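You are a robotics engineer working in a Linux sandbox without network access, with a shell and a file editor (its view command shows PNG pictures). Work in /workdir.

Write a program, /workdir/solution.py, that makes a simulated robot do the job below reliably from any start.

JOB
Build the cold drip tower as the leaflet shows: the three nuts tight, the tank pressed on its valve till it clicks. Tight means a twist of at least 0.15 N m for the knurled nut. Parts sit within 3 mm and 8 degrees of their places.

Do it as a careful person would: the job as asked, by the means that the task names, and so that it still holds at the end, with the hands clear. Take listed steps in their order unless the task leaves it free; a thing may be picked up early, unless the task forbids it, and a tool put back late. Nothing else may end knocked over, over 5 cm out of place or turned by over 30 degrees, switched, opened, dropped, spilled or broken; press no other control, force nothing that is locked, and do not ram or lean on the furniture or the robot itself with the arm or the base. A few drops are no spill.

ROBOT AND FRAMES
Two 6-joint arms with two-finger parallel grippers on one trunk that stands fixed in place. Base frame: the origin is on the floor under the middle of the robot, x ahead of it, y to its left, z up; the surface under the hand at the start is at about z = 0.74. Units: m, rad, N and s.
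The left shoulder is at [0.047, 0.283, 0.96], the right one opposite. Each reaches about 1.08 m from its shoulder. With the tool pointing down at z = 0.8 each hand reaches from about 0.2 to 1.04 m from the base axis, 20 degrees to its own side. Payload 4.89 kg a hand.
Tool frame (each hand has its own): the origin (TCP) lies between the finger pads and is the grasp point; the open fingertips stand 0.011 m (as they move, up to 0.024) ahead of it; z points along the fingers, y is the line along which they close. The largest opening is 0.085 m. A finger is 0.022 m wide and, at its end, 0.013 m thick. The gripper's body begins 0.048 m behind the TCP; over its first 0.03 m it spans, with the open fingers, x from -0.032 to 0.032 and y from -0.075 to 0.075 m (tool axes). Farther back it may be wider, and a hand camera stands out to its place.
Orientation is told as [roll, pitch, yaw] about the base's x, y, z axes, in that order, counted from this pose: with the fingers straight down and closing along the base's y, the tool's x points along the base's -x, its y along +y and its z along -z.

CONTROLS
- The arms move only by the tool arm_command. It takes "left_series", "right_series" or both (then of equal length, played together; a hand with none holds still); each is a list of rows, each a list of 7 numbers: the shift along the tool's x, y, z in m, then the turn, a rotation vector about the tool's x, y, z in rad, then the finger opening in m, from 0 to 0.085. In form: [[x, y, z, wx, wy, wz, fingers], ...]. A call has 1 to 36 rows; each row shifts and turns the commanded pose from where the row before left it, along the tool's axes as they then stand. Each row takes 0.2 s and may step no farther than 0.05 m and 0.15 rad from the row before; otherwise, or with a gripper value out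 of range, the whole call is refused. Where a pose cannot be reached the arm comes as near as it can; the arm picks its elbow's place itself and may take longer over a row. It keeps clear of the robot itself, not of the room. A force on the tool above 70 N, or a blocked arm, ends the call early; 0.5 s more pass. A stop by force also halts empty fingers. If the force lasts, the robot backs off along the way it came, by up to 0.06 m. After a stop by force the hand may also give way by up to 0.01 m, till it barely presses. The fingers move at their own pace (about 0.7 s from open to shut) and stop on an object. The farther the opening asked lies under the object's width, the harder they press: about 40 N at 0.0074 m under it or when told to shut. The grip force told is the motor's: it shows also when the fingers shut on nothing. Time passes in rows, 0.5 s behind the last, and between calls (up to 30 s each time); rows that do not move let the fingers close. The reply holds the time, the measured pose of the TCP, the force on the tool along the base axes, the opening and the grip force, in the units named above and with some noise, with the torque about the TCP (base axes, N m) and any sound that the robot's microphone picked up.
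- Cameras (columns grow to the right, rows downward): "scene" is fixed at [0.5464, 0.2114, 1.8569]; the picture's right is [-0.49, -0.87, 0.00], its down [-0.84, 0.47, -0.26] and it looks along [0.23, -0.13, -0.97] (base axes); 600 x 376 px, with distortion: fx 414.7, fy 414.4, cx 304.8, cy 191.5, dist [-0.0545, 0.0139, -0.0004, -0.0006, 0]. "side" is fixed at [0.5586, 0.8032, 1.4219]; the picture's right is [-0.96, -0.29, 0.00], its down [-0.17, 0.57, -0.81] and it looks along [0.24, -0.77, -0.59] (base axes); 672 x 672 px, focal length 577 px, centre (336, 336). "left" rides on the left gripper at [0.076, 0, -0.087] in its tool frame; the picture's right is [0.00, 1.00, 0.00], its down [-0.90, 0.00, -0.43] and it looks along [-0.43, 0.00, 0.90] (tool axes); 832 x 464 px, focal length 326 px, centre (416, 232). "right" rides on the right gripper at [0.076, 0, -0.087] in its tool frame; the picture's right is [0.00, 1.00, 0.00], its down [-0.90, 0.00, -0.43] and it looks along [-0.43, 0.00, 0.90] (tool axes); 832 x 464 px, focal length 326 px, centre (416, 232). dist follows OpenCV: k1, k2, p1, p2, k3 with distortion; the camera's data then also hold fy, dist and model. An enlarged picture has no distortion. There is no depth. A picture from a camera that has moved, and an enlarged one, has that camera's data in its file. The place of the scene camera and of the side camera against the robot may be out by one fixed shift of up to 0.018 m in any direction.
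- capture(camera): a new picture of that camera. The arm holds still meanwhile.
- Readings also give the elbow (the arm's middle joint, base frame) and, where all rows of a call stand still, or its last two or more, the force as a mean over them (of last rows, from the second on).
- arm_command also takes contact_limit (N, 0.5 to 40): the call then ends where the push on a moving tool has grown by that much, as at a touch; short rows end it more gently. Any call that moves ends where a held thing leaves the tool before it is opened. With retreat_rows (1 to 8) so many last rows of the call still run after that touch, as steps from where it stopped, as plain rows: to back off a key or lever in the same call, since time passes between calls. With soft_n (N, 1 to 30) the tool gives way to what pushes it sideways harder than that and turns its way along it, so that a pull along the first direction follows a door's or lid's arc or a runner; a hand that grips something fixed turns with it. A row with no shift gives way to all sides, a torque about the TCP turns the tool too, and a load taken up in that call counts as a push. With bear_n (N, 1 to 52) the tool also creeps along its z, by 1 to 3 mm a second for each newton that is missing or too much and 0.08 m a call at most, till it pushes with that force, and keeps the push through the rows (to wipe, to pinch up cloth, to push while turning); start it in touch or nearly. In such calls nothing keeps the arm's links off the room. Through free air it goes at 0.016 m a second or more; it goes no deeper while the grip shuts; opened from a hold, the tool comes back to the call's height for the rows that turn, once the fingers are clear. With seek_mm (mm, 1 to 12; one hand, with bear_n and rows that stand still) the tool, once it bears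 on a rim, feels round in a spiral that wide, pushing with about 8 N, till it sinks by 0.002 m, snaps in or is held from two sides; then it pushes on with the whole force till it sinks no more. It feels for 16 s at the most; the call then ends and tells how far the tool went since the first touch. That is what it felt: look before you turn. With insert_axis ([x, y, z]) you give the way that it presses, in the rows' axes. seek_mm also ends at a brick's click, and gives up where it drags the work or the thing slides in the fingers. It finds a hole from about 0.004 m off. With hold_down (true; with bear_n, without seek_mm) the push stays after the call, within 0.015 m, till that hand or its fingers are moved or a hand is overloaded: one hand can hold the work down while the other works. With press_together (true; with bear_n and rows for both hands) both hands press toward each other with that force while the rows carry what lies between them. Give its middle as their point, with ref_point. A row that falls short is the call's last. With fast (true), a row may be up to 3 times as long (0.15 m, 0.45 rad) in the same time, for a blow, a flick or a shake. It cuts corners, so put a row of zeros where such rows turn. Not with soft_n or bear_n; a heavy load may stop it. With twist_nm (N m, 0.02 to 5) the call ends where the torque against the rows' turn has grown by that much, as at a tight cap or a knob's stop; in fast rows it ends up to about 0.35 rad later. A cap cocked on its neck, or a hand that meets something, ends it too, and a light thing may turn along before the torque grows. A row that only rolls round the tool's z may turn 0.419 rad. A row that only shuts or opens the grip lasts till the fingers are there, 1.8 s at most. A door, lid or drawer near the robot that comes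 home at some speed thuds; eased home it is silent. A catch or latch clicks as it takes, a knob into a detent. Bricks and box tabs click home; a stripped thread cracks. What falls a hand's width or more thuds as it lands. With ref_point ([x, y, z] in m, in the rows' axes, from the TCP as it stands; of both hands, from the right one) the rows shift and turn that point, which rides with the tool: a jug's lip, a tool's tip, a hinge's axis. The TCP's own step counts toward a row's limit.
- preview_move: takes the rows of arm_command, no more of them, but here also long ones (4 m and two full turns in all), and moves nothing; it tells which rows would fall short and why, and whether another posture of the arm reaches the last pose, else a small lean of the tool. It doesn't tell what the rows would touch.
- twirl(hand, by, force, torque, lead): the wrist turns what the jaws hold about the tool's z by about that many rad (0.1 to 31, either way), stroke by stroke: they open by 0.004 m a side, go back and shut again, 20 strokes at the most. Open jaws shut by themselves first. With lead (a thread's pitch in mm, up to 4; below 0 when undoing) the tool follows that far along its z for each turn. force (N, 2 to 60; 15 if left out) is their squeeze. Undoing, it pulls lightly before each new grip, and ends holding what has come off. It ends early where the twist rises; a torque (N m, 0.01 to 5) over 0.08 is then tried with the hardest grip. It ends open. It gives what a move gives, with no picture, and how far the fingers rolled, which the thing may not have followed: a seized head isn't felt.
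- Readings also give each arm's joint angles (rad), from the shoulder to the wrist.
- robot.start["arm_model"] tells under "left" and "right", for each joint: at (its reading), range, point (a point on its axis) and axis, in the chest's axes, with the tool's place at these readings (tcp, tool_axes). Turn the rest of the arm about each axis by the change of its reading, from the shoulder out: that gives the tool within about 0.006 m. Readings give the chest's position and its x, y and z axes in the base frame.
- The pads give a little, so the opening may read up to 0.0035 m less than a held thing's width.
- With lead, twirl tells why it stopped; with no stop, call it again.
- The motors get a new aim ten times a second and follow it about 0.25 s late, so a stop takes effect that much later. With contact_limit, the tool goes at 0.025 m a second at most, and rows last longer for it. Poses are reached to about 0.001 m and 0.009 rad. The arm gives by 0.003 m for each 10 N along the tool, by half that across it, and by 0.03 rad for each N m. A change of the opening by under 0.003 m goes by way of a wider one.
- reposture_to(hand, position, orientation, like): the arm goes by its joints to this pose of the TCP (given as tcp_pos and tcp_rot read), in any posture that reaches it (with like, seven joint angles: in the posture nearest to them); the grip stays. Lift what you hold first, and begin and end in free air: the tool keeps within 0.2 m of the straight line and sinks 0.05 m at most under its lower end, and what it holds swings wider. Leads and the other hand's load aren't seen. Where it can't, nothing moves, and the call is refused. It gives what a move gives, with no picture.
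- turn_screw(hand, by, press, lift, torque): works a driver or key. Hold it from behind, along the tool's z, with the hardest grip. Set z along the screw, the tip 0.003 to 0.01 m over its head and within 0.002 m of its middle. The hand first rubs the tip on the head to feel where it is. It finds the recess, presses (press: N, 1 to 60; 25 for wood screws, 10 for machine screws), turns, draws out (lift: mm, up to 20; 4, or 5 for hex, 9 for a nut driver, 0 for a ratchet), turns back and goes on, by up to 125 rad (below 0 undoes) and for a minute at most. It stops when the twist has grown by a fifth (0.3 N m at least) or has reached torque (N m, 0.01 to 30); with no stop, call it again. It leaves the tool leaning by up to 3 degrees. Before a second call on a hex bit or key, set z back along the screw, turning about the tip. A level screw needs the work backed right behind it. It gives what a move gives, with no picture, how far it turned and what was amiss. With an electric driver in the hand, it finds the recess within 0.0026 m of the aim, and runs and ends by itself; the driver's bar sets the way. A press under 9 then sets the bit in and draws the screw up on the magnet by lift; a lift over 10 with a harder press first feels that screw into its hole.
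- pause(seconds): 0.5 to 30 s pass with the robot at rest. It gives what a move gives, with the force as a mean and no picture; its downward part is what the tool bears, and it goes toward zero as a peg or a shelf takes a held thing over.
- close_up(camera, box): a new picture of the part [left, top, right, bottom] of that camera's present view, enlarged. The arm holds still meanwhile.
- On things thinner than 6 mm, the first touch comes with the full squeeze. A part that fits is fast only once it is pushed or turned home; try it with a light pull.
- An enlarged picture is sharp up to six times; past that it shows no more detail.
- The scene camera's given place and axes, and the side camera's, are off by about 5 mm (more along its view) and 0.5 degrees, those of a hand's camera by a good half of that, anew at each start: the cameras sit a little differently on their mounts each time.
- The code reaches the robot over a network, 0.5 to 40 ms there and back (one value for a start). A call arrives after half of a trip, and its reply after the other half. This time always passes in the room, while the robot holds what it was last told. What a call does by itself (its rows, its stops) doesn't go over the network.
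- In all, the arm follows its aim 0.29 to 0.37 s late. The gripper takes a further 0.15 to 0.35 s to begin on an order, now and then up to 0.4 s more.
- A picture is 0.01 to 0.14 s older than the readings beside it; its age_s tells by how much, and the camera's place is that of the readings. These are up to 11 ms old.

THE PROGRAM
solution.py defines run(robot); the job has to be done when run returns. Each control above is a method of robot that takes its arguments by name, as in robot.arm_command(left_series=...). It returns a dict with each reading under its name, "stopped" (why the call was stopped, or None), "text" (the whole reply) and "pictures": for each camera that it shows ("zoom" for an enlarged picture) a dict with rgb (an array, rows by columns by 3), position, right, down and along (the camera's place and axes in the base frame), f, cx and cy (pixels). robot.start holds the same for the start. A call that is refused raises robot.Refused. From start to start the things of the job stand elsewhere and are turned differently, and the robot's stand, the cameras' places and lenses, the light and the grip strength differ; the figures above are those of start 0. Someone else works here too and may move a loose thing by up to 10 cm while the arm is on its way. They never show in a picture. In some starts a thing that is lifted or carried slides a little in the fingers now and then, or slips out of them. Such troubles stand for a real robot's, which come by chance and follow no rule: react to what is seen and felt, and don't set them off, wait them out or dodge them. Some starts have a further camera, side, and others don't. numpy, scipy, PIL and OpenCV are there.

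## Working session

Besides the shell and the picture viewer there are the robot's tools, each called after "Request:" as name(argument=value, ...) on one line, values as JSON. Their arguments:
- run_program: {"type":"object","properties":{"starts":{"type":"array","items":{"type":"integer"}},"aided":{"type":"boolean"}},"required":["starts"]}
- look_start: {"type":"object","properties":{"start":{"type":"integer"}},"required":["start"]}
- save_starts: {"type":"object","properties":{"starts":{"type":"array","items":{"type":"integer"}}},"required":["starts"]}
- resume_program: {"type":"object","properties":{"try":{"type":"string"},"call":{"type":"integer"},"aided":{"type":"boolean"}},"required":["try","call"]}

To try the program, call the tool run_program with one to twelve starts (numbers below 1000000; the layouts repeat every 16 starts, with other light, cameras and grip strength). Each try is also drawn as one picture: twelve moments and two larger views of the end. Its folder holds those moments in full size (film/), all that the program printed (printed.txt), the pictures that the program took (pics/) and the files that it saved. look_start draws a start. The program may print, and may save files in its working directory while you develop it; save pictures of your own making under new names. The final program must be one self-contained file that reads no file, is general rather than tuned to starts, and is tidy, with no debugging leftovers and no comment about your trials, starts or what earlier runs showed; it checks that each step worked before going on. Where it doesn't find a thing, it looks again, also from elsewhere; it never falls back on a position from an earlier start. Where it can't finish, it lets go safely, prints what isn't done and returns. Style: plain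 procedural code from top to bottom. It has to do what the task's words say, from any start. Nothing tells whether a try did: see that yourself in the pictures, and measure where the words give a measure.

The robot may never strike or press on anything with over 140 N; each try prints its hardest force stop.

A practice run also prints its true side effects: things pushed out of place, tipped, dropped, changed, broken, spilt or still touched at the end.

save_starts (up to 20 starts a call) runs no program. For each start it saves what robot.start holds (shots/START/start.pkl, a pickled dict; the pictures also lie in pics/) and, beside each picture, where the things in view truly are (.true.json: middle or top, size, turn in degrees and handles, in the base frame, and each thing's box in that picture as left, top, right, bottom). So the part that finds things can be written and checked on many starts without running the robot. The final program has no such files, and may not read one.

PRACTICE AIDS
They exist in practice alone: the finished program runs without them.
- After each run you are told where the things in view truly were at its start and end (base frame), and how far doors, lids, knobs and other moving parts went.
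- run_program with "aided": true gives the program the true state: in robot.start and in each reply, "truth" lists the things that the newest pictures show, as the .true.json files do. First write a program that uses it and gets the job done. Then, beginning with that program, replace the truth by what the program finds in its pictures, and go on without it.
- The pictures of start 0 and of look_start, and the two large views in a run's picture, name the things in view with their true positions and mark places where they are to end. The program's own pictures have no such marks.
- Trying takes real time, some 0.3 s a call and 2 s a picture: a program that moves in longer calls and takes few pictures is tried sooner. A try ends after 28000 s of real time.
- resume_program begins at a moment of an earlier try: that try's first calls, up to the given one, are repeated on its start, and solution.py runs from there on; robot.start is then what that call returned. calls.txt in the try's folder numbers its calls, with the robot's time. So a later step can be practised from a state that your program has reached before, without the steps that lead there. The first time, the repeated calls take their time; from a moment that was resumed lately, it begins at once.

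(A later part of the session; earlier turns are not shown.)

```bash
cd /workdir; cat dev/p0_head.py dev/p1_shapes.py dev/p2_fit.py
```

```text
"""Builds the cold drip tower in the order of its leaflet, with both arms and both hand cameras."""
import re
from types import SimpleNamespace

import cv2
import numpy as np
from scipy import ndimage
from scipy.spatial.distance import cdist
from scipy.spatial.transform import Rotation

MM = 0.001
EYE = np.eye(3)
UP = EYE[2]
TABLE = 0.74
SIDE = {'left': 1, 'right': -1}
OTHER = {'left': 'right', 'right': 'left'}


# ---------------------------------------------------------------- poses: (position, rotation matrix)

def turn(vector):
    return Rotation.from_rotvec(vector).as_matrix()


def turn_of(matrix):
    return Rotation.from_matrix(matrix).as_rotvec()


def unit(v):
    return v / np.maximum(np.linalg.norm(v, axis=-1, keepdims=True), 1e-12)


def upright(x, y, z, yaw=0.0):
    return np.array([x, y, z], float), turn(UP * yaw)


def chain(a, b):
    return a[0] + a[1] @ b[0], a[1] @ b[1]


def inverse(a):
    return -a[1].T @ a[0], a[1].T


def shifted(pose, by):
    return pose[0] + by, pose[1]


def placed(pose, points):
    return np.asarray(points) @ pose[1].T + pose[0]


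def yaw_of(pose):
    return np.arctan2(pose[1][1, 0], pose[1][0, 0])


def lean_of(pose):
    return np.arccos(np.clip(pose[1][2, 2], -1, 1))


def wrap(angle, period=2 * np.pi):
    return (angle + period / 2) % period - period / 2


# ---------------------------------------------------------------- the parts, as stacks of prisms (sizes in mm)

SOLID, HOLE = 0, 1


def slab(half_x, half_y, corner, z0, z1, at=(0, 0), kind=SOLID):
    return (kind,) + tuple(v * MM for v in (at[0], at[1], half_x, half_y, corner, z0, z1))


def disc(radius, z0, z1, at=(0, 0), kind=SOLID):
    return slab(radius, radius, radius, z0, z1, at, kind)


POSTS = [(0, 56.1), (-52.2, -20), (52.2, -20)]
SHAPES = {
    'base': [slab(75, 67.5, 14, 2, 20, (0, 15.5)), disc(35.1, 20, 26.2), disc(30.9, 20, 26.2, kind=HOLE)]
    + [slab(4.9, 4.9, 0.3, 20, 32.6, at) for at in POSTS] + [slab(3.5, 3.5, 0.3, 34, 34, at) for at in POSTS],
    'carafe': [disc(29, 1.2, 76), disc(29.1, 52, 68), disc(26, 4, 76, kind=HOLE)],
    'dark leg': [disc(10, 0, 100), slab(5, 5, 0.3, 100, 122.6), slab(3.7, 3.7, 0.3, 124, 124)],
    'dark deck': [slab(69, 56, 11, 0, 10, (0, 17.1)), disc(23.55, 0, 10, kind=HOLE)]
    + [slab(5.5, 5.5, 0.2, 0, 10, at, HOLE) for at in POSTS],
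    'cup': [disc(22.9, 0.5, 66), disc(28, 24.3, 29.3), disc(20.2, 4, 66, kind=HOLE)],
    'sieve': [disc(18.8, 0, 3.1), disc(2, 3.1, 41.7), disc(6, 41.7, 53.5)],
    'plate': [disc(18.8, 0, 5.6), disc(24.6, 5.6, 8.4), disc(6.9, 8.4, 22.2)],
    'pale leg': [disc(10, 0, 85), disc(2.9, 85, 105.5), disc(2, 107, 107)],
    'pale deck': [slab(69, 56, 11, 0, 10, (0, 17.1)), disc(8.3, 0, 10, kind=HOLE)]
    + [disc(3.8, 0, 10, at, HOLE) for at in POSTS],
    'nut': [disc(8.3, 0, 5.8), disc(12, 5.8, 16), disc(3.6, 16, 16, kind=HOLE)],
    'valve': [disc(2, 0, 0), disc(7.7, 5, 20.4), disc(15.9, 20.4, 31.8), disc(6.9, 31.8, 41.4)],
    'tank': [disc(19, 0, 14), disc(29, 14, 78.5), disc(26, 17, 78.5, kind=HOLE)],
    'lid': [disc(24, 0, 5.8), disc(29.7, 5.8, 8.7), disc(6.9, 8.7, 22.5)],
}
FLOORS = ('base', 'dark deck', 'pale deck')
ANGULAR = FLOORS + ('dark leg',)


def prism_distance(prism, points):
    """Signed distance from points to one prism, in the frame of its part."""
    _, x, y, half_x, half_y, corner, z0, z1 = prism
    dx = np.abs(points[..., 0] - x) - (half_x - corner)
    dy = np.abs(points[..., 1] - y) - (half_y - corner)
    side = np.hypot(np.maximum(dx, 0), np.maximum(dy, 0)) + np.minimum(np.maximum(dx, dy), 0) - corner
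    end = np.maximum(z0 - points[..., 2], points[..., 2] - z1)
    return np.hypot(np.maximum(side, 0), np.maximum(end, 0)) + np.minimum(np.maximum(side, end), 0)


def perimeter(prism):
    _, x, y, half_x, half_y, corner, _, _ = prism
    angle = (np.arange(97) + 0.5) * np.pi / 48
    way = np.stack([np.cos(angle), np.sin(angle)], 1)
    return np.sign(way) * [half_x - corner, half_y - corner] + corner * way + [x, y]


def outline(prism):
    """Evenly spaced points round a prism, and the tangents there."""
    line = perimeter(prism)
    along = np.concatenate([[0], np.cumsum(np.linalg.norm(np.diff(line, axis=0), axis=1))])
    count = int(along[-1] / np.clip(along[-1] / 60, 1.5 * MM, 4 * MM))
    at = (np.arange(count) + 0.5) * along[-1] / count
    ahead, behind = (np.stack([np.interp(at + step, along, line[:, k]) for k in (0, 1)], 1) for step in (0.3 * MM, -0.3 * MM))
    return (ahead + behind) / 2, unit(ahead - behind)


def model_edges(shape, eye):
    """Points and tangents on the rims of a shape and on its side outlines as seen from the eye."""
    points, tangents = [], []
    for prism in shape:
        kind, x, y, _, _, _, z0, z1 = prism
        rim, way = outline(prism)
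        for z in {z0, z1}:
            points.append(np.column_stack([rim, np.full(len(rim), z)]))
            tangents.append(np.column_stack([way, np.zeros(len(rim))]))
        if kind != HOLE and z1 - z0 > 3 * MM and prism_distance(prism, np.array([eye[0], eye[1], z0 + MM])) > 5 * MM:
            line = perimeter(prism)
            bearing = wrap(np.arctan2(line[:, 1] - eye[1], line[:, 0] - eye[0]) - np.arctan2(y - eye[1], x - eye[0]))
            heights = np.arange(z0 + MM, z1 - 0.5 * MM, np.clip((z1 - z0) / 12, MM, 3 * MM))
            for corner in line[[bearing.argmin(), bearing.argmax()]]:
                points.append(np.column_stack([np.tile(corner, (len(heights), 1)), heights]))
                tangents.append(np.tile(UP, (len(heights), 1)))
    return np.vstack(points), np.vstack(tangents)


def bounds(shape):
    """A box round a shape."""
    return (SOLID, 0, 0, max(abs(p[1]) + p[3] for p in shape), max(abs(p[2]) + p[4] for p in shape), 0,
            min(p[6] for p in shape), max(p[7] for p in shape))


def middle_of(thing):
    return UP * bounds(thing.shape)[7] / 2


def resting(thing, lean, yaw):
    """The pose of a part that rests with this lean on a floor through the origin."""
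    height = max(prism[3] * np.sin(lean) - z * np.cos(lean) for prism in thing.shape for z in prism[6:])
    return UP * height, turn(UP * yaw) @ turn([0, lean, 0])


def box_crossing(prism, points, rays):
    """At what shares of their lengths the rays from the points enter and leave the box round a prism."""
    _, x, y, half_x, half_y, _, z0, z1 = prism
    ends = (np.array([[[x - half_x, y - half_y, z0]], [[x + half_x, y + half_y, z1]]]) - points) / (rays + 1e-12)
    return np.maximum(ends.min(0).max(1), 0.003), np.minimum(ends.max(0).min(1), 1)


def hidden(points, eye, shape, pose):
    """Which of the points the shape hides from the eye."""
    points, eye = placed(inverse(pose), points), placed(inverse(pose), eye)
    rays, result = eye - points, np.zeros(len(points), bool)
    if np.less(*box_crossing(bounds(shape), points, rays)).any():
        for k, prism in enumerate(shape):
            enter, leave = box_crossing(prism, points, rays)
            through = (enter < leave) & ~result
            if prism[0] == SOLID and through.any():
                samples = points[through, None] + rays[through, None] * np.linspace(enter[through], leave[through], 12).T[..., None]
                inside = prism_distance(prism, samples) < -0.1 * MM
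                for hole in shape[k:]:
                    if hole[0] == HOLE:
                        inside &= prism_distance(hole, samples) > 0.1 * MM
                result[through] = inside.any(1)
    return result


# ---------------------------------------------------------------- fitting a shape to the edges in pictures

PROFILE = np.linspace(-1, 1, 61)


def on_mount(pose, error):
    """A camera's pose, corrected for how it sits on its mount."""
    return chain(pose, (error[:3], turn(error[3:])))


def project(picture, points):
    local = placed(inverse(picture['camera']), points)
    pixels = local[..., :2] / np.maximum(local[..., 2:], 1e-3) * picture['f'] + [picture['cx'] - 0.5, picture['cy'] - 0.5]
    return pixels.astype(np.float32)


def in_view(picture, points, blockers):
    height, width = picture['image'].shape[:2]
    pixels = project(picture, points)
    seen = ((pixels > 4) & (pixels < [width - 5, height - 5])).all(1)
    for shape, pose in blockers:
        if seen.any():
            seen[seen] = ~hidden(points[seen], picture['camera'][0], shape, pose)
    return seen


def sample(image, pixels):
    return cv2.remap(image, pixels[..., 0], pixels[..., 1], cv2.INTER_LINEAR, borderMode=cv2.BORDER_REPLICATE)


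def visible_edges(picture, shape, pose, others):
    """The shape's edge points that this picture shows, with their tangents, in the shape's frame."""
    eye = picture['camera'][0]
    points, tangents = model_edges(shape, placed(inverse(pose), eye))
    seen = in_view(picture, placed(pose, points), [(shape, pose)] + list(others) + picture['hands'])
    seen &= np.linalg.norm(np.cross(unit(placed(pose, points) - eye), tangents @ pose[1].T), axis=1) > 0.2
    return points[seen], tangents[seen]


def edge_profiles(picture, edges, pose, span):
    """For each edge point: its place, its normal across the view, and the edge strength along that normal."""
    points, tangents = placed(pose, edges[0]), edges[1] @ pose[1].T
    rays = points - picture['camera'][0]
    normals = unit(np.cross(rays, tangents))
    pixel = np.linalg.norm(rays, axis=1).mean() / picture['f']
    centre = project(picture, points)
    across = (project(picture, points + normals * MM) - centre)[:, None] / MM
    along = unit(project(picture, points + tangents * MM) - centre)[:, None]
    line = centre[:, None] + across * (PROFILE * span).astype(np.float32)[:, None]
    half = across * np.float32(max(0.8 * pixel, span / 40))
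    stride = np.float32(np.clip(0.5 * MM / pixel, 0.8, 2))
    one, two = (sum(sample(picture['image'], line + sign * half + along * (k * stride)) for k in (-1, 0, 1)) / 3 + 10
                for sign in (1, -1))
    change = (one - two) / ndimage.uniform_filter1d(one + two, 1 + 2 * int(200 * pixel / span), axis=1)
    grey = change.mean(2)
    strength = np.sqrt(grey ** 2 + 4 * ((change - grey[..., None]) ** 2).sum(2))
    return points, normals, strength / (strength + 0.06)


def edge_offsets(strength, span, width):
    """The offset of the best edge near each model point, and how much it counts."""
    peak = (strength[:, 1:-1] >= strength[:, :-2]) & (strength[:, 1:-1] > strength[:, 2:])
    worth = peak * np.maximum(strength[:, 1:-1] - 0.2, 0) * np.exp(-0.5 * (PROFILE[1:-1] * span / width) ** 2)
    best, rows = worth.argmax(1) + 1, np.arange(len(strength))
    before, at, after = (strength[rows, best + k] for k in (-1, 0, 1))
    part = np.clip(0.5 * (before - after) / np.minimum(before - 2 * at + after, -1e-6), -1, 1)
    return (PROFILE[best] + part * (PROFILE[1] - PROFILE[0])) * span, worth.max(1)


def pixel_size(picture, point):
    return np.linalg.norm(point - picture['camera'][0]) / picture['f']


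def fit(pictures, shape, pose, spread, others=(), axes=EYE, pivot=None):
    """Moves a shape onto its edges in the pictures.

    spread gives how far it may be off: three shifts and three turns along the given axes, the turns about the pivot.
    The result holds the pose, the share of the edge points that found an edge (quality), and the edges found (marks).
    """
    random = np.random.default_rng(0)
    pivot = pose[0] if pivot is None else pivot
    spread = np.asarray(spread, float)
    basis = (np.kron(np.eye(2), axes) * spread)[:, spread > 0]
    state = np.zeros(basis.shape[1])

    def moved():
        step = basis @ state
        return pivot + step[:3] + turn(step[3:]) @ (pose[0] - pivot), turn(step[3:]) @ pose[1]

    def measure(span):
        parts = [edge_profiles(picture, edges, moved(), span) for picture, edges in views]
        points, normals, strength = (np.concatenate(column) for column in zip(*parts))
        return points, normals, np.hstack([normals, np.cross(points - pivot - basis[:3] @ state, normals)]) @ basis, strength

    def find_views():
        found = [(picture, visible_edges(picture, shape, moved(), others)) for picture in pictures]
        return [view for view in found if len(view[1][0]) > 8]

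    views = find_views()
    if not views:
        return SimpleNamespace(pose=pose, quality=0.0, marks=[])
    fine = max(1.5 * np.mean([pixel_size(picture, pose[0]) for picture, _ in views]), 0.3 * MM)
    doubt, scale = np.percentile(np.linalg.norm(measure(fine)[2], axis=1), 90), 1.0
    while doubt * scale > 0.7 * fine:
        span = 2.5 * doubt * scale + 2 * fine
        _, _, slopes, strength = measure(span)
        strength = strength - ndimage.uniform_filter1d(strength, 21, axis=1)
        rows = np.arange(0, len(slopes), 1 + len(slopes) // 500)[:, None]
        slopes = (slopes[rows[:, 0]] * 30 / span).astype(np.float32)
        trials = random.normal(size=(500 * min(len(state) - 1, 3) + 300, len(state))) * scale
        trials[0] = 0
        for blur in (2.5, 1.8, 1.2, 0.8):
            smooth = ndimage.gaussian_filter1d(strength, blur, axis=1)
            index = np.clip((slopes @ trials.T.astype(np.float32) + 30.5).astype(np.int32), 0, 60)
            score = smooth[rows, index].mean(0) - 0.002 * ((state + trials) ** 2).sum(1)
            elite = trials[np.argsort(-score)[:20]]
            trials = np.vstack([elite, np.repeat(elite, 15, 0) + random.normal(size=(300, len(state))) * scale * blur / 10])
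        state = state + elite[0]
        scale *= 0.35
    views = find_views() or views
    for width in (1.5 * fine, fine, 0.7 * fine, 0.7 * fine):
        points, normals, slopes, strength = measure(3 * fine)
        offsets, weights = edge_offsets(strength, 3 * fine, width)
        weighted = slopes.T * weights / fine ** 2
        state = state + np.linalg.solve(weighted @ slopes + np.eye(len(state)), weighted @ offsets - state)
    marks, first = [], 0
    for picture, (own_points, tangents) in views:
        part, camera = slice(first, first + len(tangents)), inverse(picture['camera'])
        planes = unit(np.cross(placed(camera, points[part] + normals[part] * offsets[part, None]), tangents @ (camera[1] @ moved()[1]).T))
        marks.append((picture, own_points, planes, weights[part]))
        first += len(tangents)
    return SimpleNamespace(pose=moved(), quality=((weights > 0.05) & (np.abs(offsets) < 0.7 * fine)).mean(), marks=marks)


def adjust(fits, spreads, mount_spread):
    """Makes the fits of several things agree in all pictures, by small moves of the things and of both cameras' mounts.

    The fits get their new poses. Returns each mount's correction.
    """
    spread = np.concatenate([mount_spread, mount_spread] + list(spreads)) + 1e-7
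    state = np.zeros(len(spread))
    for loose in (30, 10, 4, 2, 1, 1):
        matrix, vector = np.diag(spread ** -2.0), -state / spread ** 2
        for k, found in enumerate(fits):
            step = state[12 + 6 * k:18 + 6 * k]
            for picture, own_points, planes, weights in found.marks:
                first = 6 * (picture['hand'] == 'right')
                camera = on_mount(picture['camera'], state[first:first + 6])
                arms = own_points @ (turn(step[3:]) @ found.pose[1]).T
                local, normals = placed(inverse(camera), arms + found.pose[0] + step[:3]), planes @ camera[1].T
                slopes = np.hstack([-planes, -np.cross(local, planes), normals, np.cross(arms, normals)])
                errors, pixel = (local * planes).sum(1), pixel_size(picture, found.pose[0])
                trust = weights / (1 + (errors / (loose * pixel)) ** 2) / (1 + weights.sum() / 30) / (pixel ** 2 / 4 + (0.15 * MM) ** 2)
                index = np.r_[first:first + 6, 12 + 6 * k:18 + 6 * k]
                matrix[np.ix_(index, index)] += slopes.T * trust @ slopes
                vector[index] -= slopes.T @ (trust * errors)
        state += np.linalg.solve(matrix, vector)
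    for found, step in zip(fits, state[12:].reshape(-1, 6)):
        found.pose = found.pose[0] + step[:3], turn(step[3:]) @ found.pose[1]
    return {'left': state[:6], 'right': state[6:12]}
```

```bash
cd /workdir; cat dev/p3_arm.py dev/p4_look.py
```

```text
# ---------------------------------------------------------------- reach and clearance

FINGERS_DOWN = np.diag([-1.0, 1.0, -1.0])
CAMERA = np.array([0.0767, 0, -0.0863]), Rotation.from_matrix([[0, -0.9027, -0.4304], [1, 0, 0], [0, -0.4304, 0.9027]]).as_matrix()
OPEN = 0.085
UPPER_ARM, FOREARM, LONGEST = 0.425, 0.392, 0.813


def fingertip(gap):
    """How far the fingertips stand ahead of the TCP at this opening."""
    return np.sqrt(0.05715 ** 2 - (gap / 2 - 0.0059) ** 2) - 0.033


def hand_balls(gap):
    """Balls (x, y, z, radius) in the tool frame that fill the gripper and its camera."""
    y, z = gap / 2 / MM, fingertip(gap) / MM
    half = [(x, y + 3.5, z - back, 4) for x in (-8, 0, 8) for back in (3, 10, 18, 26, 34)]
    half += [(x, y + 8.5, z - back, 5) for x in (-5, 5) for back in (12, 22, 32)]
    half += [(0, y + 8, z - 47, 14), (0, y + 24, z - 50, 12), (0, y / 2 + 10, z / 2 - 62, 18), (0, 12, -65, 19), (0, 28, -88, 21)]
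    half += [(x, 68, -back, 9) for x in (-7, 7) for back in (41, 55, 70, 85)]
    body = [(82, 0, -98, 23), (50, 0, -117, 13), (-44, 0, -101, 27)] + [(0, 0, -back, 41) for back in (128, 165, 205, 242, 268)]
    return np.array(half + [(x, -y, z, r) for x, y, z, r in half] + body) * MM


def shape_balls(shape):
    """Small balls spread over a shape."""
    points = []
    for prism in shape:
        kind, x, y, half_x, _, _, z0, z1 = prism
        if kind != HOLE:
            rim = outline(prism)[0]
            rim = rim[::len(rim) // int(np.clip(half_x / 0.003, 4, 22))]
            rim = np.vstack([rim, (rim[::2] + [x, y]) / 2, [[x, y]]]) if half_x > 0.03 else rim
            points += [np.column_stack([rim, np.full(len(rim), z)]) for z in np.linspace(z0, z1, 2 + int((z1 - z0) / 0.03))]
    points = np.vstack(points)
    return np.column_stack([points, np.zeros(len(points))])


def arm_axes(hand, tips, ways):
    """For TCP places and tool directions: the shoulder, the wrist, the normal of the arm's plane, and the wrist's middle link."""
    shoulder = np.array([0.06, 0.42 * SIDE[hand], 0.96])
    wrist = tips - 0.242 * ways
    out = wrist - shoulder
    bearing = np.arctan2(out[:, 1], out[:, 0]) + SIDE[hand] * np.arcsin(np.minimum(0.134 / np.hypot(out[:, 0], out[:, 1]), 1))
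    across = np.column_stack([-np.sin(bearing), np.cos(bearing), np.zeros(len(out))])
    return shoulder, wrist, across, unit(np.cross(ways, across))


def postures_of(hand, poses):
    """Poses as rows of place, tool direction and roll of the last joint; such rows can be blended."""
    tips, frames = np.array([p for p, _ in poses]), np.array([r for _, r in poses])
    link = arm_axes(hand, tips, frames[:, :, 2])[3]
    roll = np.arctan2((link * frames[:, :, 1]).sum(1), -(link * frames[:, :, 0]).sum(1))
    return np.column_stack([tips, frames[:, :, 2], roll])


def frames_of(hand, postures):
    ways, roll = unit(postures[:, 3:6]), postures[:, 6:]
    link = arm_axes(hand, postures[:, :3], ways)[3]
    x = -np.cos(roll) * link - np.sin(roll) * np.cross(ways, link)
    return np.stack([x, np.cross(ways, x), ways], 2)


def body_balls(hand, postures, balls):
    """Centres and radii of the balls of hand and arm in each posture, and how far within reach each posture is."""
    frames = frames_of(hand, postures)
    shoulder, wrist, across, link = arm_axes(hand, postures[:, :3], frames[:, :, 2])
    outward, bend = across * SIDE[hand], wrist - 0.1 * link
    end = bend + 0.134 * outward
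    length = np.linalg.norm(end - shoulder, axis=1, keepdims=True)
    cosine = np.clip((UPPER_ARM ** 2 + length ** 2 - FOREARM ** 2) / (2 * UPPER_ARM * length), -1, 1)
    elbow = shoulder + UPPER_ARM * (cosine * (end - shoulder) + np.sqrt(1 - cosine ** 2) * np.cross(end - shoulder, across)) / length
    arm = [wrist - 0.05 * link, bend, bend - 0.025 * link, bend + 0.05 * outward, bend + 0.1 * outward, end + 0.025 * outward]
    arm += [end + (elbow - end) * k / 7 for k in range(8)] + [elbow - 0.138 * outward]
    centres = np.concatenate([postures[:, None, :3] + balls[:, :3] @ frames.transpose(0, 2, 1), np.stack(arm, 1)], 1)
    radii = np.concatenate([balls[:, 3], [0.045, 0.047, 0.053, 0.056, 0.06, 0.06] + [0.07] * 9])
    spare = np.min([LONGEST - length[:, 0], length[:, 0] - 0.3, 0.2 * (2.9 - np.abs(postures[:, 6])),
                    0.2 * (0.9 - np.abs((frames[:, :, 2] * across).sum(1)))], 0)
    return centres, radii, spare


def parts_distance(job, points, skip=()):
    """The distance from points to all parts that stand about but those to skip, up to 0.14 m."""
    distance = np.full(points.shape[:-1], 0.14)
    for thing in job.things:
        if thing.pose is not None and not thing.hand and all(thing is not other for other in skip):
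            local = placed(inverse(thing.pose), points)
            near = prism_distance(bounds(thing.shape), local) < distance
            if near.any():
                own = np.min([prism_distance(prism, local[near]) for prism in thing.shape if prism[0] != HOLE], 0)
                distance[near] = np.minimum(distance[near], own)
    return distance


def room_distance(job, points, skip=()):
    """The distance from points to the table, the wall, the leaning leaflet, the shelf right of the table, and the parts."""
    x, y, z = np.moveaxis(points, -1, 0)
    leaflet = np.maximum(0.85 * (job.leaflet - x) + 0.52 * (z - TABLE), 0.05 - y)
    shelf = np.linalg.norm(np.maximum([0.828 - x, y - job.right_edge + 0.025, z - 0.875], 0), axis=0)
    return np.min([np.maximum(z - TABLE, 0.57 - x), 1.24 - x, leaflet, shelf, parts_distance(job, points, skip)], 0)


def loaded_balls(job, hand):
    """The balls of a hand as it is now, with what it holds."""
    balls = [hand_balls(max(job.reply[hand + '_finger_gap'], job.gap[hand]))]
    for thing in job.things:
        if thing.hand == hand:
            load = shape_balls(thing.shape)
            balls.append(np.column_stack([placed(thing.grasp, load[:, :3]), load[:, 3]]))
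    return np.vstack(balls)


def arm_now(job, hand):
    centres, radii, _ = body_balls(hand, postures_of(hand, [job.aim[hand]]), loaded_balls(job, hand))
    return centres[0], radii


def clearance(job, hand, postures, balls, skip=(), other=None):
    """For each posture: the room left round hand and arm, and the reach to spare. other holds the other arm's balls."""
    centres, radii, spare = body_balls(hand, postures, balls)
    room = np.full(len(postures), -1.0)
    good = spare > -0.01
    if good.any():
        room[good] = (room_distance(job, centres[good], skip) - radii).min(1)
    if good.any() and other is not None:
        mine, theirs = radii > 0.008, other[1] > 0.008
        apart = cdist(centres[good][:, mine].reshape(-1, 3), other[0][theirs]) - other[1][theirs]
        room[good] = np.minimum(room[good], (apart.min(1).reshape(good.sum(), -1) - radii[mine]).min(1) - 0.03)
    return room, spare


def blend(corners, stride=0.02):
    """Postures at even steps along the straight pieces between corner postures."""
    pieces = [corners[:1]]
    for a, b in zip(corners, corners[1:]):
        pieces.append(np.linspace(a, b, 2 + int(travel_length(b - a) / stride))[1:])
    return np.vstack(pieces)


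def travel_length(step):
    return np.maximum(np.linalg.norm(step[..., :3], axis=-1), 0.4 * np.linalg.norm(step[..., 3:], axis=-1))


def vias_near(end, far, size, random):
    """Postures above and round one end of a way, some of them turned towards its other end."""
    vias = end + (far - end) * random.random((40, 1)) ** 3 * 0.5
    vias[:, :3] += size * random.random((40, 1)) * (UP + random.random((40, 1)) * random.normal([-0.5, 0, -0.5], [0.8, 0.8, 0.4], (40, 3)))
    vias[:, 3] += 2 * size * random.random(40) ** 3
    vias[:, 3:6] = unit(vias[:, 3:6])
    return vias


def find_path(job, hand, goal):
    """The corner postures of a short way to the goal that stays within reach and well clear of everything, or None.

    A part that is carried stays over the table.
    """
    random = np.random.default_rng(0)
    ends, balls, other = postures_of(hand, [job.aim[hand], goal]), loaded_balls(job, hand), arm_now(job, OTHER[hand])
    end_room, end_spare = clearance(job, hand, ends, balls, other=other)
    nearest = min(0.66, ends[:, 0].min()) if any(thing.hand == hand for thing in job.things) else 0

    def is_free(start, stop):
        postures = blend(np.array([start, stop]))
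        away = np.linalg.norm(postures[:, None, :3] - ends[:, :3], axis=2)
        needed = np.minimum(margin, (end_room - MM + 0.25 * np.maximum(away - 0.02, 0)).min(1))
        return (stop[0] >= nearest and (body_balls(hand, postures, balls[:1])[2] >= min(0, end_spare.min() - MM)).all()
                and (clearance(job, hand, postures, balls, other=other)[0] >= needed).all())

    if end_room[1] < -MM:
        return None
    for margin, size in ((0.035, 0.15), (0.025, 0.25), (0.014, 0.3), (0.005, 0.3)):
        if is_free(*ends):
            return ends
        firsts, lasts = ([end] + [via for via in vias_near(end, far, size, random) if is_free(end, via)] for end, far in (ends, ends[::-1]))
        paths = np.array([[ends[0], first, last, ends[1]] for first in firsts for last in lasts])
        order = np.argsort(travel_length(np.diff(paths, axis=1)).sum(1))
        for corners in paths[order[np.unique(np.geomspace(1, len(order), 60).astype(int)) - 1]]:
            if is_free(*corners[1:3]):
                return corners
    return None


# ---------------------------------------------------------------- moving the arms

def tool_pose(job, hand):
    """The measured pose of a TCP."""
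    return np.array(job.reply[hand + '_tcp_pos']), Rotation.from_euler('xyz', job.reply[hand + '_tcp_rot']).as_matrix() @ FINGERS_DOWN


def take_reply(job, hand, reply, resync=False):
    """Keeps the readings; after a call that didn't run as given, the commanded pose is the measured one."""
    job.reply = reply
    now = tool_pose(job, hand)
    astray = np.linalg.norm(now[0] - job.aim[hand][0]) > 0.008 or np.linalg.norm(turn_of(now[1].T @ job.aim[hand][1])) > 0.03
    if resync or astray or reply['stopped'] or 'short by' in reply['text']:
        job.aim[hand] = now
    for thing in job.things:
        if thing.hand == hand:
            thing.pose = chain(now, thing.grasp)
            if 'snap' in reply['text'] or 'click' in reply['text']:
                job.clicked.add(thing.name)


def follow(job, hand, poses, rest=0, **options):
    """Runs through the poses, one a row, and then rests for some rows. Returns why it was stopped, or None."""
    poses = list(poses) + [poses[-1]] * rest
    for first in range(0, len(poses), 36):
        rows = []
        for pose in poses[first:first + 36]:
            shift, rotation = chain(inverse(job.aim[hand]), pose)
            rows.append([float(v) for v in (*shift, *turn_of(rotation), job.gap[hand])])
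            job.aim[hand] = pose
        take_reply(job, hand, job.robot.arm_command(**{hand + '_series': rows}, **options))
        if job.reply['stopped'] or job.aim[hand] is not pose:
            return job.reply['stopped'] or 'the arm fell short'
    return None


def straight(job, hand, goal, stride=0.02, **options):
    """Moves the TCP to a pose on a straight line."""
    start = job.aim[hand]
    shift, spin = goal[0] - start[0], turn_of(start[1].T @ goal[1])
    count = 1 + int(max(np.linalg.norm(shift) / stride, np.linalg.norm(spin) / min(10 * stride, 0.14)))
    return follow(job, hand, [(start[0] + shift * k, start[1] @ turn(spin * k)) for k in np.arange(1, count + 1) / count], **options)


def travel(job, hand, goal, rest=2):
    """Moves the TCP to a pose round all that is in the way. Tells whether it got there."""
    corners = find_path(job, hand, goal)
    if corners is None:
        return False
    postures = blend(corners, 0.03 if any(thing.hand == hand for thing in job.things) else 0.045)
    poses = list(zip(postures[:, :3], frames_of(hand, postures)))
    rows = []
    for a, b in zip(poses, poses[1:]):
        spin = turn_of(a[1].T @ b[1])
        count = 1 + int(np.linalg.norm(spin) / 0.145)
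        rows += [(a[0] + (b[0] - a[0]) * k, a[1] @ turn(spin * k)) for k in np.arange(1, count + 1) / count]
    stopped = follow(job, hand, rows, rest)
    if stopped and ('limit' in stopped or 'blocked' in stopped or np.linalg.norm(job.reply[hand + '_wrist_force']) > 25):
        job.bumps += 1
        if job.bumps == 3:
            raise RuntimeError('the arm keeps meeting something unseen')
    return stopped is None


def settle(job, hand, goal, point=np.zeros(3)):
    """Brings a point of the tool's frame as near to its goal as the motors' small steps allow."""
    for allowed in np.linspace(0.4, 0.8, 7) * MM:
        now = tool_pose(job, hand)
        error, spin = placed(goal, point) - placed(now, point), turn_of(goal[1] @ now[1].T)
        spin *= np.abs(spin) > 12 * allowed
        if np.linalg.norm(error * [1, 1, 0.3]) < allowed and not spin.any():
            return
        frame = turn(0.75 * spin) @ job.aim[hand][1]
        if straight(job, hand, (placed(job.aim[hand], point) + 0.8 * error - frame @ point, frame), rest=1, contact_limit=15):
            return


def grip(job, hand, gap):
    """Sets the opening and returns what it then reads."""
    job.gap[hand] = float(np.clip(gap, 0, OPEN))
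    follow(job, hand, [job.aim[hand]])
    return job.reply[hand + '_finger_gap']


# ---------------------------------------------------------------- taking pictures

WIDTH, HEIGHT, FOCAL = 832, 464, 326.4


def hand_shape(gap):
    """The gripper as prisms in the tool frame, to tell what it hides."""
    y, z = gap / 2 / MM, fingertip(gap) / MM
    shape = [slab(19, 40, 1, -90, -47), disc(39, -290, -90)]
    for side in (1, -1):
        shape += [slab(12, 7.5, 1, z - 38, z + 1, (0, side * (y + 6.3))), slab(19, 17, 1, z - 62, z - 38, (0, side * (y + 14))),
                  slab(19, y / 2 + 3, 1, -70, z - 52, (0, side * (y / 2 + 10))), slab(15, 9, 1, -90, -31, (0, side * 68))]
    return shape


def picture_of(job, hand, reply):
    """The picture in a reply, with the pose of its camera and of both grippers."""
    data = reply['pictures'].get('zoom') or reply['pictures'][hand]
    frame = Rotation.from_matrix(np.column_stack([data['right'], data['down'], data['along']])).as_matrix()
    return {'camera': on_mount((np.array(data['position']), frame), job.mount[hand]), 'f': data['f'], 'cx': data['cx'], 'cy': data['cy'],
            'hand': hand, 'tool': tool_pose(job, hand), 'image': cv2.GaussianBlur(data['rgb'].astype(np.float32), (0, 0), 0.7),
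            'hands': [(hand_shape(job.reply[name + '_finger_gap']), tool_pose(job, name)) for name in SIDE]}


def capture(job, hand):
    return picture_of(job, hand, job.robot.capture(camera=hand))


def look(job, hand, points, border=0.008):
    """An enlarged picture from a hand's camera that takes in these points and a border round them."""
    local = placed(inverse(chain(tool_pose(job, hand), CAMERA)), points)
    size = np.array([WIDTH, HEIGHT])
    pixels = np.clip(local[:, :2] / np.maximum(local[:, 2:], 0.02) * FOCAL + size / 2, 0, size)
    box = size * np.clip(((np.ptp(pixels, axis=0) + 2 * border * FOCAL / max(local[:, 2].mean(), 0.05)) / size).max(), 1 / 6, 1)
    corner = np.clip((pixels.min(0) + pixels.max(0) - box) / 2, 0, size - box)
    return picture_of(job, hand, job.robot.close_up(camera=hand, box=[int(v) for v in (*corner, *(corner + box))]))


def points_of(thing, pose=None):
    return placed(pose or thing.pose, shape_balls(thing.shape)[:, :3])


def viewpoints(point, elevations, distances):
    """Tool poses whose camera sees the point from all round."""
    poses = []
    for heading in np.radians(np.arange(-150, 151, 12)):
        for elevation in np.radians(elevations):
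            sight = np.array([np.cos(heading) * np.cos(elevation), np.sin(heading) * np.cos(elevation), -np.sin(elevation)])
            for aside in (0.3, 0.6):
                frame = tool_frame(heading, np.pi / 2 - elevation - aside)
                poses += [(point - sight * distance - frame @ CAMERA[0], frame) for distance in distances]
    return poses


def watch(job, hand, point, elevations, distances, wish, skip=(), other=None):
    """Brings a hand's camera to where it sees the point freely. wish rates the directions from which it may look."""
    other = other or arm_now(job, OTHER[hand])
    poses = [job.aim[hand]] + viewpoints(point, elevations, distances)
    postures = postures_of(hand, poses)
    room, spare = clearance(job, hand, postures, hand_balls(OPEN), other=other)
    cameras = [chain(pose, CAMERA) for pose in poses]
    back = np.array([camera[0] for camera in cameras]) - point
    ray = point + unit(back)[:, None] * np.linspace(0.025, 0.25, 16)[:, None]
    past_arm = (cdist(ray.reshape(-1, 3), other[0]) - other[1]).min(1).reshape(len(ray), -1)
    free = np.minimum(room_distance(job, ray, skip), past_arm + 0.008).min(1)
    cost = 2 * np.clip(1 - free / 0.012, 0, 2) - wish(unit(back)) + np.linalg.norm(back, axis=1) + 0.3 * np.clip(1 - room / 0.05, 0, 1)
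    cost += 0.5 * travel_length(postures - postures[0]) + 0.25 * (np.arange(len(poses)) > 0)
    cost[(room < 0.022) | (spare < 0.005)] = np.inf
    local = placed(inverse(cameras[0]), point)
    elevation = np.degrees(np.arcsin(unit(back[0])[2]))
    if (np.abs(local[:2]) > np.array([0.4, 0.38]) * local[2]).any() or not min(elevations) - 6 < elevation < max(elevations) + 8 \
            or not 0.8 * min(distances) < local[2] < 1.15 * max(distances):
        cost[0] = np.inf
    job.gap[hand] = OPEN
    for k in np.argsort(cost)[:3]:
        if np.isfinite(cost[k]) and (k == 0 or travel(job, hand, poses[k])):
            return True
    return False
```

```bash
cd /workdir; cat dev/p4b_find.py dev/p5_grasp.py
```

```text
# ---------------------------------------------------------------- finding the parts

# the prisms of a part that show its colour, and that colour against the table's: log red/green, log blue/green, log brightness
COLOURS = {
    'base': ([0], (-0.17, -0.11, -0.25)),
    'dark deck': ([0], (0.35, -0.27, -0.7)),
    'pale deck': ([0], (0.22, -0.42, -0.2)),
    'dark leg': ([0], (0.4, -0.35, -1.3)),
    'pale leg': ([0], (0.26, -0.5, -0.55)),
    'cup': ([0], (0.53, -1.1, -1.05)),
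    'carafe': ([1], (-0.6, -0.8, -0.7)),
    'tank': ([1], (-0.33, 0.22, -0.75)),
    'lid': ([1], (0.36, -0.29, -0.85)),
    'valve': ([2, 3], (0.23, -0.95, -0.5)),
    'nut': ([1], (0.24, -0.9, -0.45)),
    'plate': ([1], (0, 0, 0.2)),
    'sieve': ([0, 2], (0, 0, -0.1)),
}
# the leans in which a part that has fallen over comes to rest
LYING = {'carafe': (90, 180), 'tank': (90, 180), 'cup': (97, 80, 180), 'sieve': (104,), 'dark leg': (90,), 'pale leg': (90,),
         'nut': (90, 57, 180), 'valve': (90, 64, 133, 180)}
TRAY_COLOUR = (-0.14, 0.17, -0.55)
PLAIN, SURE, SEEN = 0.8, 0.68, 0.55  # the quality that a fit needs: from afar, from close by, and where the part is expected
CELL = 0.004
GRID = np.stack(np.meshgrid(np.arange(0.604, 1.2, CELL), np.arange(-0.58, 0.58, CELL), TABLE, indexing='ij'), -1)[:, :, 0]


def cells_near(point, radius):
    return np.linalg.norm((GRID - point)[..., :2], axis=2) < radius


def at_cells(values, points):
    """The values of a map over the grid under these points."""
    cells = np.clip(np.round((points[..., :2] - GRID[0, 0, :2]) / CELL).astype(int), 0, np.array(values.shape) - 1)
    return values[cells[..., 0], cells[..., 1]]


def log_colours(rgb):
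    red, green, blue = np.moveaxis(np.log(rgb + 6), -1, 0)
    return np.stack([red - green, blue - green, green], -1)


def table_colour(pictures):
    """The colour that a camera gives the table, which is the brightest large thing in its wide pictures."""
    points = GRID[:100:4, ::4].reshape(-1, 3)
    colours = np.vstack([log_colours(sample(p['image'], project(p, points[in_view(p, points, [])])[None])[0]) for p in pictures])
    return np.median(colours[colours[:, 2] > np.percentile(colours[:, 2], 60)], 0)


def likeness(job, picture, colour):
    """How well each pixel matches a colour, from 0 to 1."""
    if 'colours' not in picture:
        picture['colours'] = log_colours(picture['image']) - job.white[picture['hand']]
    spread = 0.045 + 0.16 * np.hypot(colour[0], colour[1])
    off = (picture['colours'] - np.float32(colour)) / np.float32([spread, spread, 0.8])
    return np.exp(-0.5 * (off ** 2).sum(2))


def roughness(picture):
    light = np.log(picture['image'][..., 1] + 10)
    return np.clip(cv2.GaussianBlur(np.abs(light - cv2.GaussianBlur(light, (0, 0), 2)), (0, 0), 1.5) / 0.03, 0, 1)


def masked(picture, values, blockers):
    """Two layers: the values of a picture's pixels where none of the blockers shows, and 1 there; elsewhere both are 0."""
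    mask = np.ones(picture['image'].shape[:2], np.uint8)
    for shape, pose in blockers + picture['hands']:
        for prism in shape:
            rim = perimeter(prism)[::4]
            points = placed(pose, np.column_stack([np.tile(rim, (2, 1)), np.repeat(prism[6:], len(rim))]))
            points = points[placed(inverse(picture['camera']), points)[:, 2] > 0.02]
            if prism[0] != HOLE and len(points) > 2:
                cv2.fillConvexPoly(mask, cv2.convexHull(project(picture, points).astype(np.int32)), 0)
    mask = cv2.erode(mask, np.ones((5, 5), np.uint8))
    return np.dstack([values * mask, mask]).astype(np.float32)


def mean_over_views(pictures, maps, points):
    """For each group of points: the mean of the masked maps at their pixels. It counts less where little is seen."""
    total = 0
    for picture, layers in zip(pictures, maps):
        pixels = project(picture, points.reshape(-1, *points.shape[-2:]))
        total = total + np.vstack([cv2.remap(layers, part[..., 0], part[..., 1], cv2.INTER_LINEAR).mean(1)
                                   for part in np.array_split(pixels, 1 + len(pixels) // 30000)])
    return (total[:, 0] / (total[:, 1] + 0.25)).reshape(points.shape[:-2])


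def blockers_of(job, but=()):
    return [(thing.shape, thing.pose) for thing in job.things if thing.pose is not None and all(thing is not other for other in but)]


def resting_poses(thing, lean, height):
    """The poses in which a part can rest with this lean on a floor at about this height, relative to its spot on the table."""
    yaws = np.radians(np.arange(0, 360, 12)) if thing.name in FLOORS or 0 < lean < 180 else [0]
    heights = (0.003, 0.021) if 'deck' in thing.name else (0.002,)
    return [shifted(resting(thing, np.radians(lean), yaw), (height + z) * UP) for z in heights for yaw in yaws]


def colour_points(thing):
    """Points of a part that show its colour."""
    prisms, points = COLOURS[thing.name][0], []
    for prism in (thing.shape[k] for k in prisms):
        rim = outline(prism)[0]
        rim = rim[np.linspace(0, len(rim), 24 // len(prisms), endpoint=False).astype(int)] - prism[1:3]
        inset = 1 if thing.name in ('carafe', 'plate') else max(0.7, 1 - 0.006 / prism[3])
        points.append(np.column_stack([rim * inset + prism[1:3], np.resize(np.linspace(*prism[6:], 11)[1::2], len(rim))]))
    return np.vstack(points)


def candidates(job, pictures, thing, rests, allowed, blockers):
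    """The poses in which the part's colour points fall best on its colour, with their scores, the best first."""
    points = colour_points(thing)
    maps = [likeness(job, picture, COLOURS[thing.name][1]) for picture in pictures]
    if thing.name in ('plate', 'sieve'):
        maps = [values ** 0.125 * roughness(picture) for values, picture in zip(maps, pictures)]
    maps = [masked(picture, values, blockers) for picture, values in zip(pictures, maps)]
    middle, reach = points.mean(0), np.ptp(points[:, :2], axis=0).max() / 2
    rough = mean_over_views(pictures, maps, GRID[:, :, None] + placed(rests[0], middle)[2] * UP)
    rough = ndimage.uniform_filter(rough, 1 + 2 * int(reach / CELL + 0.5)) * allowed
    spots = GRID.reshape(-1, 3)[np.argsort(-rough, axis=None)[:300 if len(rests) > 1 else 2000]]
    rests = [shifted(rest, -(rest[1] @ middle) * [1, 1, 0]) for rest in rests]
    scores = mean_over_views(pictures, maps, spots[:, None] + np.array([placed(rest, points) for rest in rests])[:, None])
    found = []
    for k, spot in zip(*np.unravel_index(np.argsort(-scores, axis=None)[:3000], scores.shape)):
        if len(found) < 8 and scores[k, spot] > 0.05 and all(
                np.linalg.norm(spots[spot] - spots[other]) > max(reach, 0.015) or np.trace(rests[k][1].T @ rests[j][1]) < 2.4
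                for j, other in found):
            found.append((k, spot))
    return [(scores[k, spot], shifted(rests[k], spots[spot])) for k, spot in found]


def refit(job, pictures, thing, pose, shift, lean, spin):
    """Fits a part that is about at this pose. A round part keeps its turn."""
    spread = [shift, shift, shift, lean, lean, spin * (thing.name in ANGULAR)]
    return fit(pictures, thing.shape, pose, spread, blockers_of(job, [thing]), pose[1], pose[0] + pose[1] @ middle_of(thing))


def find(job, pictures, thing, allowed, leans=(0,), floor=None, close=()):
    """The best fit of a part that rests with one of these leans in the allowed cells, on the table or on a floor of the tower.

    It is fitted in the close pictures, if any.
    """
    height, below = 0, [thing]
    if floor:
        height = floor.pose[0][2] + floor.shape[0][7] - TABLE
        below += [floor] + [other for other in job.things if other.pose and other.pose[0][2] < TABLE + height - 0.03]
        allowed = allowed & (prism_distance(floor.shape[0][:6] + (-1, 1), placed(inverse(floor.pose), GRID)) < 0)
    allowed = allowed & (parts_distance(job, GRID + (height + 0.015) * UP, below) > 0.004)
    best, worth = SimpleNamespace(quality=0), 0
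    for lean in leans:
        for score, pose in candidates(job, pictures, thing, resting_poses(thing, lean, height), allowed, blockers_of(job, below)):
            if score > worth:
                found = refit(job, close or pictures, thing, pose, *((4 * MM, 0.15, 0.07) if 0 < lean < 180 else (3 * MM, 0.02, 0.07)))
                if found.quality ** 2 * score > worth:
                    best, worth = found, found.quality ** 2 * score
    if worth:
        spins = (0, -0.52, 0.52) if thing.name == 'dark leg' else (0,)
        again = max((refit(job, close or pictures, thing, chain(best.pose, upright(0, 0, 0, spin)), 2 * MM, 0.03, 0.02 + 0.3 * max(spins))
                     for spin in spins), key=lambda one: one.quality)
        best = again if again.quality > best.quality - 0.02 else best
    return best


# ---------------------------------------------------------------- choosing how to hold a part

# the width between the fingers (for a deck: where the inner finger bears), the height of the pads' lowest corner,
# and the tilts of the tool that suit the part
TILTS = (0, 15, 30, 38, 42, 46, 50, 57)
GRIPS = {
    'base': (70.5, 20, (0, 12, 25, 40)),
    'carafe': (57.5, 48, TILTS),
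    'dark leg': (10, 101, TILTS),
    'dark deck': (20.9, -5, TILTS),
    'cup': (46, 46, TILTS),
    'sieve': (12, 41, TILTS),
    'plate': (14, 10, TILTS),
    'pale leg': (20, 58, TILTS),
    'pale deck': (6.8, 5.5, (45,)),
    'nut': (24, 2.5, TILTS),
    'valve': (32, 17, TILTS),
    'tank': (58, 48, TILTS),
    'lid': (14, 10.5, TILTS),
}
# for a part that has fallen over: the width between the fingers, where on its axis they close, and the hand's heading against that axis
FALLEN_GRIPS = {
    'carafe': [(57.5, 62, 0)],
    'tank': [(58, 62, 0)],
    'cup': [(46, 58, 0)],
    'sieve': [(12, 48, 0)],
    'dark leg': [(20, 82, 0), (20, 50, 0), (20, 20, 0)],
    'pale leg': [(20, 70, 0), (20, 45, 0), (20, 20, 0)],
    'nut': [(24, 18, 0), (16, 8, 90), (21, 8, 75), (24, 8, 60), (26, 12, 15), (26, 10, 30), (26, 9, 45)],
    'valve': [(32, 37, 0), (32, 26, 0)],
}
DECK_EDGES = (73.1, 69, 38.9, 69)


def tool_frame(heading, tilt):
    return turn(UP * heading) @ turn([0, -tilt, 0]) @ FINGERS_DOWN


def grasp_option(at, heading, tilt, low, width, slack, shift):
    """A way to hold a part: the tool's pose in the part's frame, the width held, and the opening to come down with."""
    frame = tool_frame(heading, tilt)
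    middle = np.array([at[0], at[1], low + 0.011 * (np.cos(tilt) + abs(np.sin(tilt)))])
    return SimpleNamespace(pose=(middle - (fingertip(width) - 0.011) * frame[:, 2] + shift, frame),
                           cost=abs(tilt) + 0.1 * (tilt < 0) + 100 * np.linalg.norm(shift), width=width, opening=min(width + 2 * slack, OPEN))


def rolled_options(thing, option, floor):
    """The same grasp of a lying part with the hand rolled round the part to either side, as far as the floor allows."""
    balls, options = hand_balls(option.opening), []
    for roll in (-0.5, -0.25, 0.25, 0.5):
        pose = chain(upright(0, 0, 0, roll), option.pose)
        if (placed(chain(thing.pose, pose), balls[:, :3])[:, 2] - balls[:, 3]).min() > floor + MM:
            options.append(SimpleNamespace(pose=pose, cost=option.cost + 4 * abs(roll), width=option.width, opening=option.opening))
    return options


def fallen_options(thing):
    """The ways to hold a part that lies on its side or stands on its head: with the pads just off the floor, or else with their ends."""
    axis, floor, options = thing.pose[1][:, 2], max(points_of(thing)[:, 2].min(), TABLE), []
    on_head = axis[2] < -0.9
    grips = [grip for grip in FALLEN_GRIPS[thing.name] if abs(axis[2]) < 0.3 or not grip[2]]
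    for rank, (width, along, skew) in enumerate(grips):
        middle = placed(thing.pose, UP * along * MM)
        headings = np.arange(0, 360, 15) if on_head else np.unique(np.array([skew, -skew, 180 + skew, 180 - skew]) % 360)
        for tilt in np.radians(TILTS + tuple(-tilt for tilt in TILTS[1:])):
            deep = max(middle[2] - 0.011 * (np.cos(tilt) + abs(np.sin(tilt))), floor + 0.003)
            for low, cost in [(deep, rank)] + [(middle[2] - 0.0045, rank + 3)] * int(abs(tilt) < 0.3):
                for heading in np.arctan2(axis[1], axis[0]) + np.radians(headings):
                    option = grasp_option(middle, heading, tilt, low, width * MM, 6 * MM, 0)
                    option.pose, option.cost = chain(inverse(thing.pose), option.pose), option.cost + cost
                    options += [option] + ([] if on_head or skew else rolled_options(thing, option, floor))
    return options


def grasp_options(thing, headings):
    """Round parts are held across their middle, from so many headings; a deck is held between its middle hole and an edge."""
    if lean_of(thing.pose) > 0.8:
        return fallen_options(thing)
    width, low, tilts = GRIPS[thing.name]
    low = max(low, 1.5) if thing.pose[0][2] < TABLE + 0.015 else low
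    tilts, options = np.radians(sorted(set(tilts) | {-tilt for tilt in tilts})), []
    for tilt in tilts:
        if 'deck' in thing.name:
            slack, shift = (2, 0.5) if thing.name == 'pale deck' else (5, 0)
            for quarter, edge in enumerate(DECK_EDGES):
                way = turn(UP * quarter * np.pi / 2)[:, 1] * MM
                options += [grasp_option(way * (edge + width) / 2, quarter * np.pi / 2 + flip, tilt, low * MM,
                                         (edge - width) * MM, slack * MM, way * shift) for flip in (0, np.pi)]
        else:
            count = 4 if thing.name == 'dark leg' else headings
            shifts = (0, min(0.3 * width, 8) * MM) if tilt > 0.9 else (0,)
            slack = 5 if thing.name in ('base', 'nut') else 9
            options += [grasp_option((0, 0), heading, tilt, low * MM, width * MM, slack * MM, -shift * turn(UP * heading)[:, 0])
                        for heading in np.arange(count) * 2 * np.pi / count for shift in shifts]
    if thing.name == 'base':  # it is heavy, and hangs steadiest when the fingers close across it at a slant
        for option in options:
            option.cost += 4 * abs(1 - 2 * option.pose[1][0, 1] ** 2)
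    return options


def hover_height(thing):
    """How far over its grasp the open hand is well clear of the part."""
    return max(bounds(thing.shape)[7] - GRIPS[thing.name][1] * MM + 0.02, 0.045)


def pose_costs(job, hand, poses, opening, rise, skip):
    """How awkward each tool pose is, together with the way straight up from it; infinite where it can't be done."""
    postures = postures_of(hand, [shifted(pose, UP * rise * k) for pose in poses for k in (0, 0.5, 1)])
    centres, radii, spare = body_balls(hand, postures, hand_balls(opening))
    spare = spare.reshape(-1, 3).min(1)
    costs, good = np.full(len(poses), np.inf), spare > 0.002
    if good.any():
        room = (room_distance(job, centres[np.repeat(good, 3)], skip) - radii).reshape(good.sum(), 3, -1)
        crowding = (np.clip(1 - room / 0.025, 0, 1) ** 2).max(1) @ np.where(radii > 0.008, 1.0, 0.03)
        lowest = centres[::3][good]
        on_rim = at_cells(job.rims, lowest) & (lowest[..., 2] - radii < TABLE + 0.011)
        cost = crowding + 0.6 * on_rim.sum(1) + np.clip(1 - spare[good] / 0.035, 0, 1) + 0.1 * np.abs(postures[::3, 6][good])
        costs[good] = np.where((room - np.where(radii > 0.008, 4 * MM, 0)).min((1, 2)) > -0.5 * MM, cost, np.inf)
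    return costs


def best_placing(job, hand, thing, grasp, width, place):
    """The cost and the pose of the best of a part's turns at its place, when held with this tool pose."""
    poses = [chain(place.pose, upright(0, 0, 0, 2 * np.pi * k / place.turns)) for k in range(place.turns)]
    tools = [shifted(chain(pose, grasp), UP * place.fall) for pose in poses]
    costs = pose_costs(job, hand, tools, min(width + 0.008, OPEN), max(place.depth + 0.012 - place.fall, 0.03), [thing])
    costs[[lean_of((None, -frame)) > place.tilt + 0.1 for _, frame in tools]] = np.inf
    return costs.min(), poses[costs.argmin()]


def best_grasp(job, thing, place, options):
    best = np.inf, None
    skip = [] if thing.name == 'base' else [thing]
    for hand in SIDE:
        costs = np.full(len(options), np.inf)
        for opening in {option.opening for option in options}:
            same = [k for k, option in enumerate(options) if option.opening == opening]
            poses = [chain(thing.pose, options[k].pose) for k in same]
            costs[same] = pose_costs(job, hand, poses, opening, hover_height(thing), skip)
        costs += [option.cost for option in options]
        for at, frame in thing.barred:
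            if np.linalg.norm(at - thing.pose[0]) < 0.15:
                costs += [2 * (frame[:, 1] @ thing.pose[1] @ option.pose[1][:, 1]) ** 4 for option in options]
        tried = set()
        for k in np.argsort(costs):
            kind = tuple(np.round([options[k].width, options[k].pose[0][2], *options[k].pose[1][2]], 3))
            if costs[k] >= best[0] or (place and place.turns == 24 and kind in tried):
                continue
            tried.add(kind)
            total = costs[k] + (best_placing(job, hand, thing, options[k].pose, options[k].width, place)[0] if place else 0)
            if total < best[0]:
                best = total, (hand, options[k])
    return best[1]


def choose_grasp(job, thing, place=None):
    """The hand and the grasp that suit both the part where it is and its place, or None."""
    return best_grasp(job, thing, place, grasp_options(thing, 24)) or best_grasp(job, thing, place, grasp_options(thing, 72))
```

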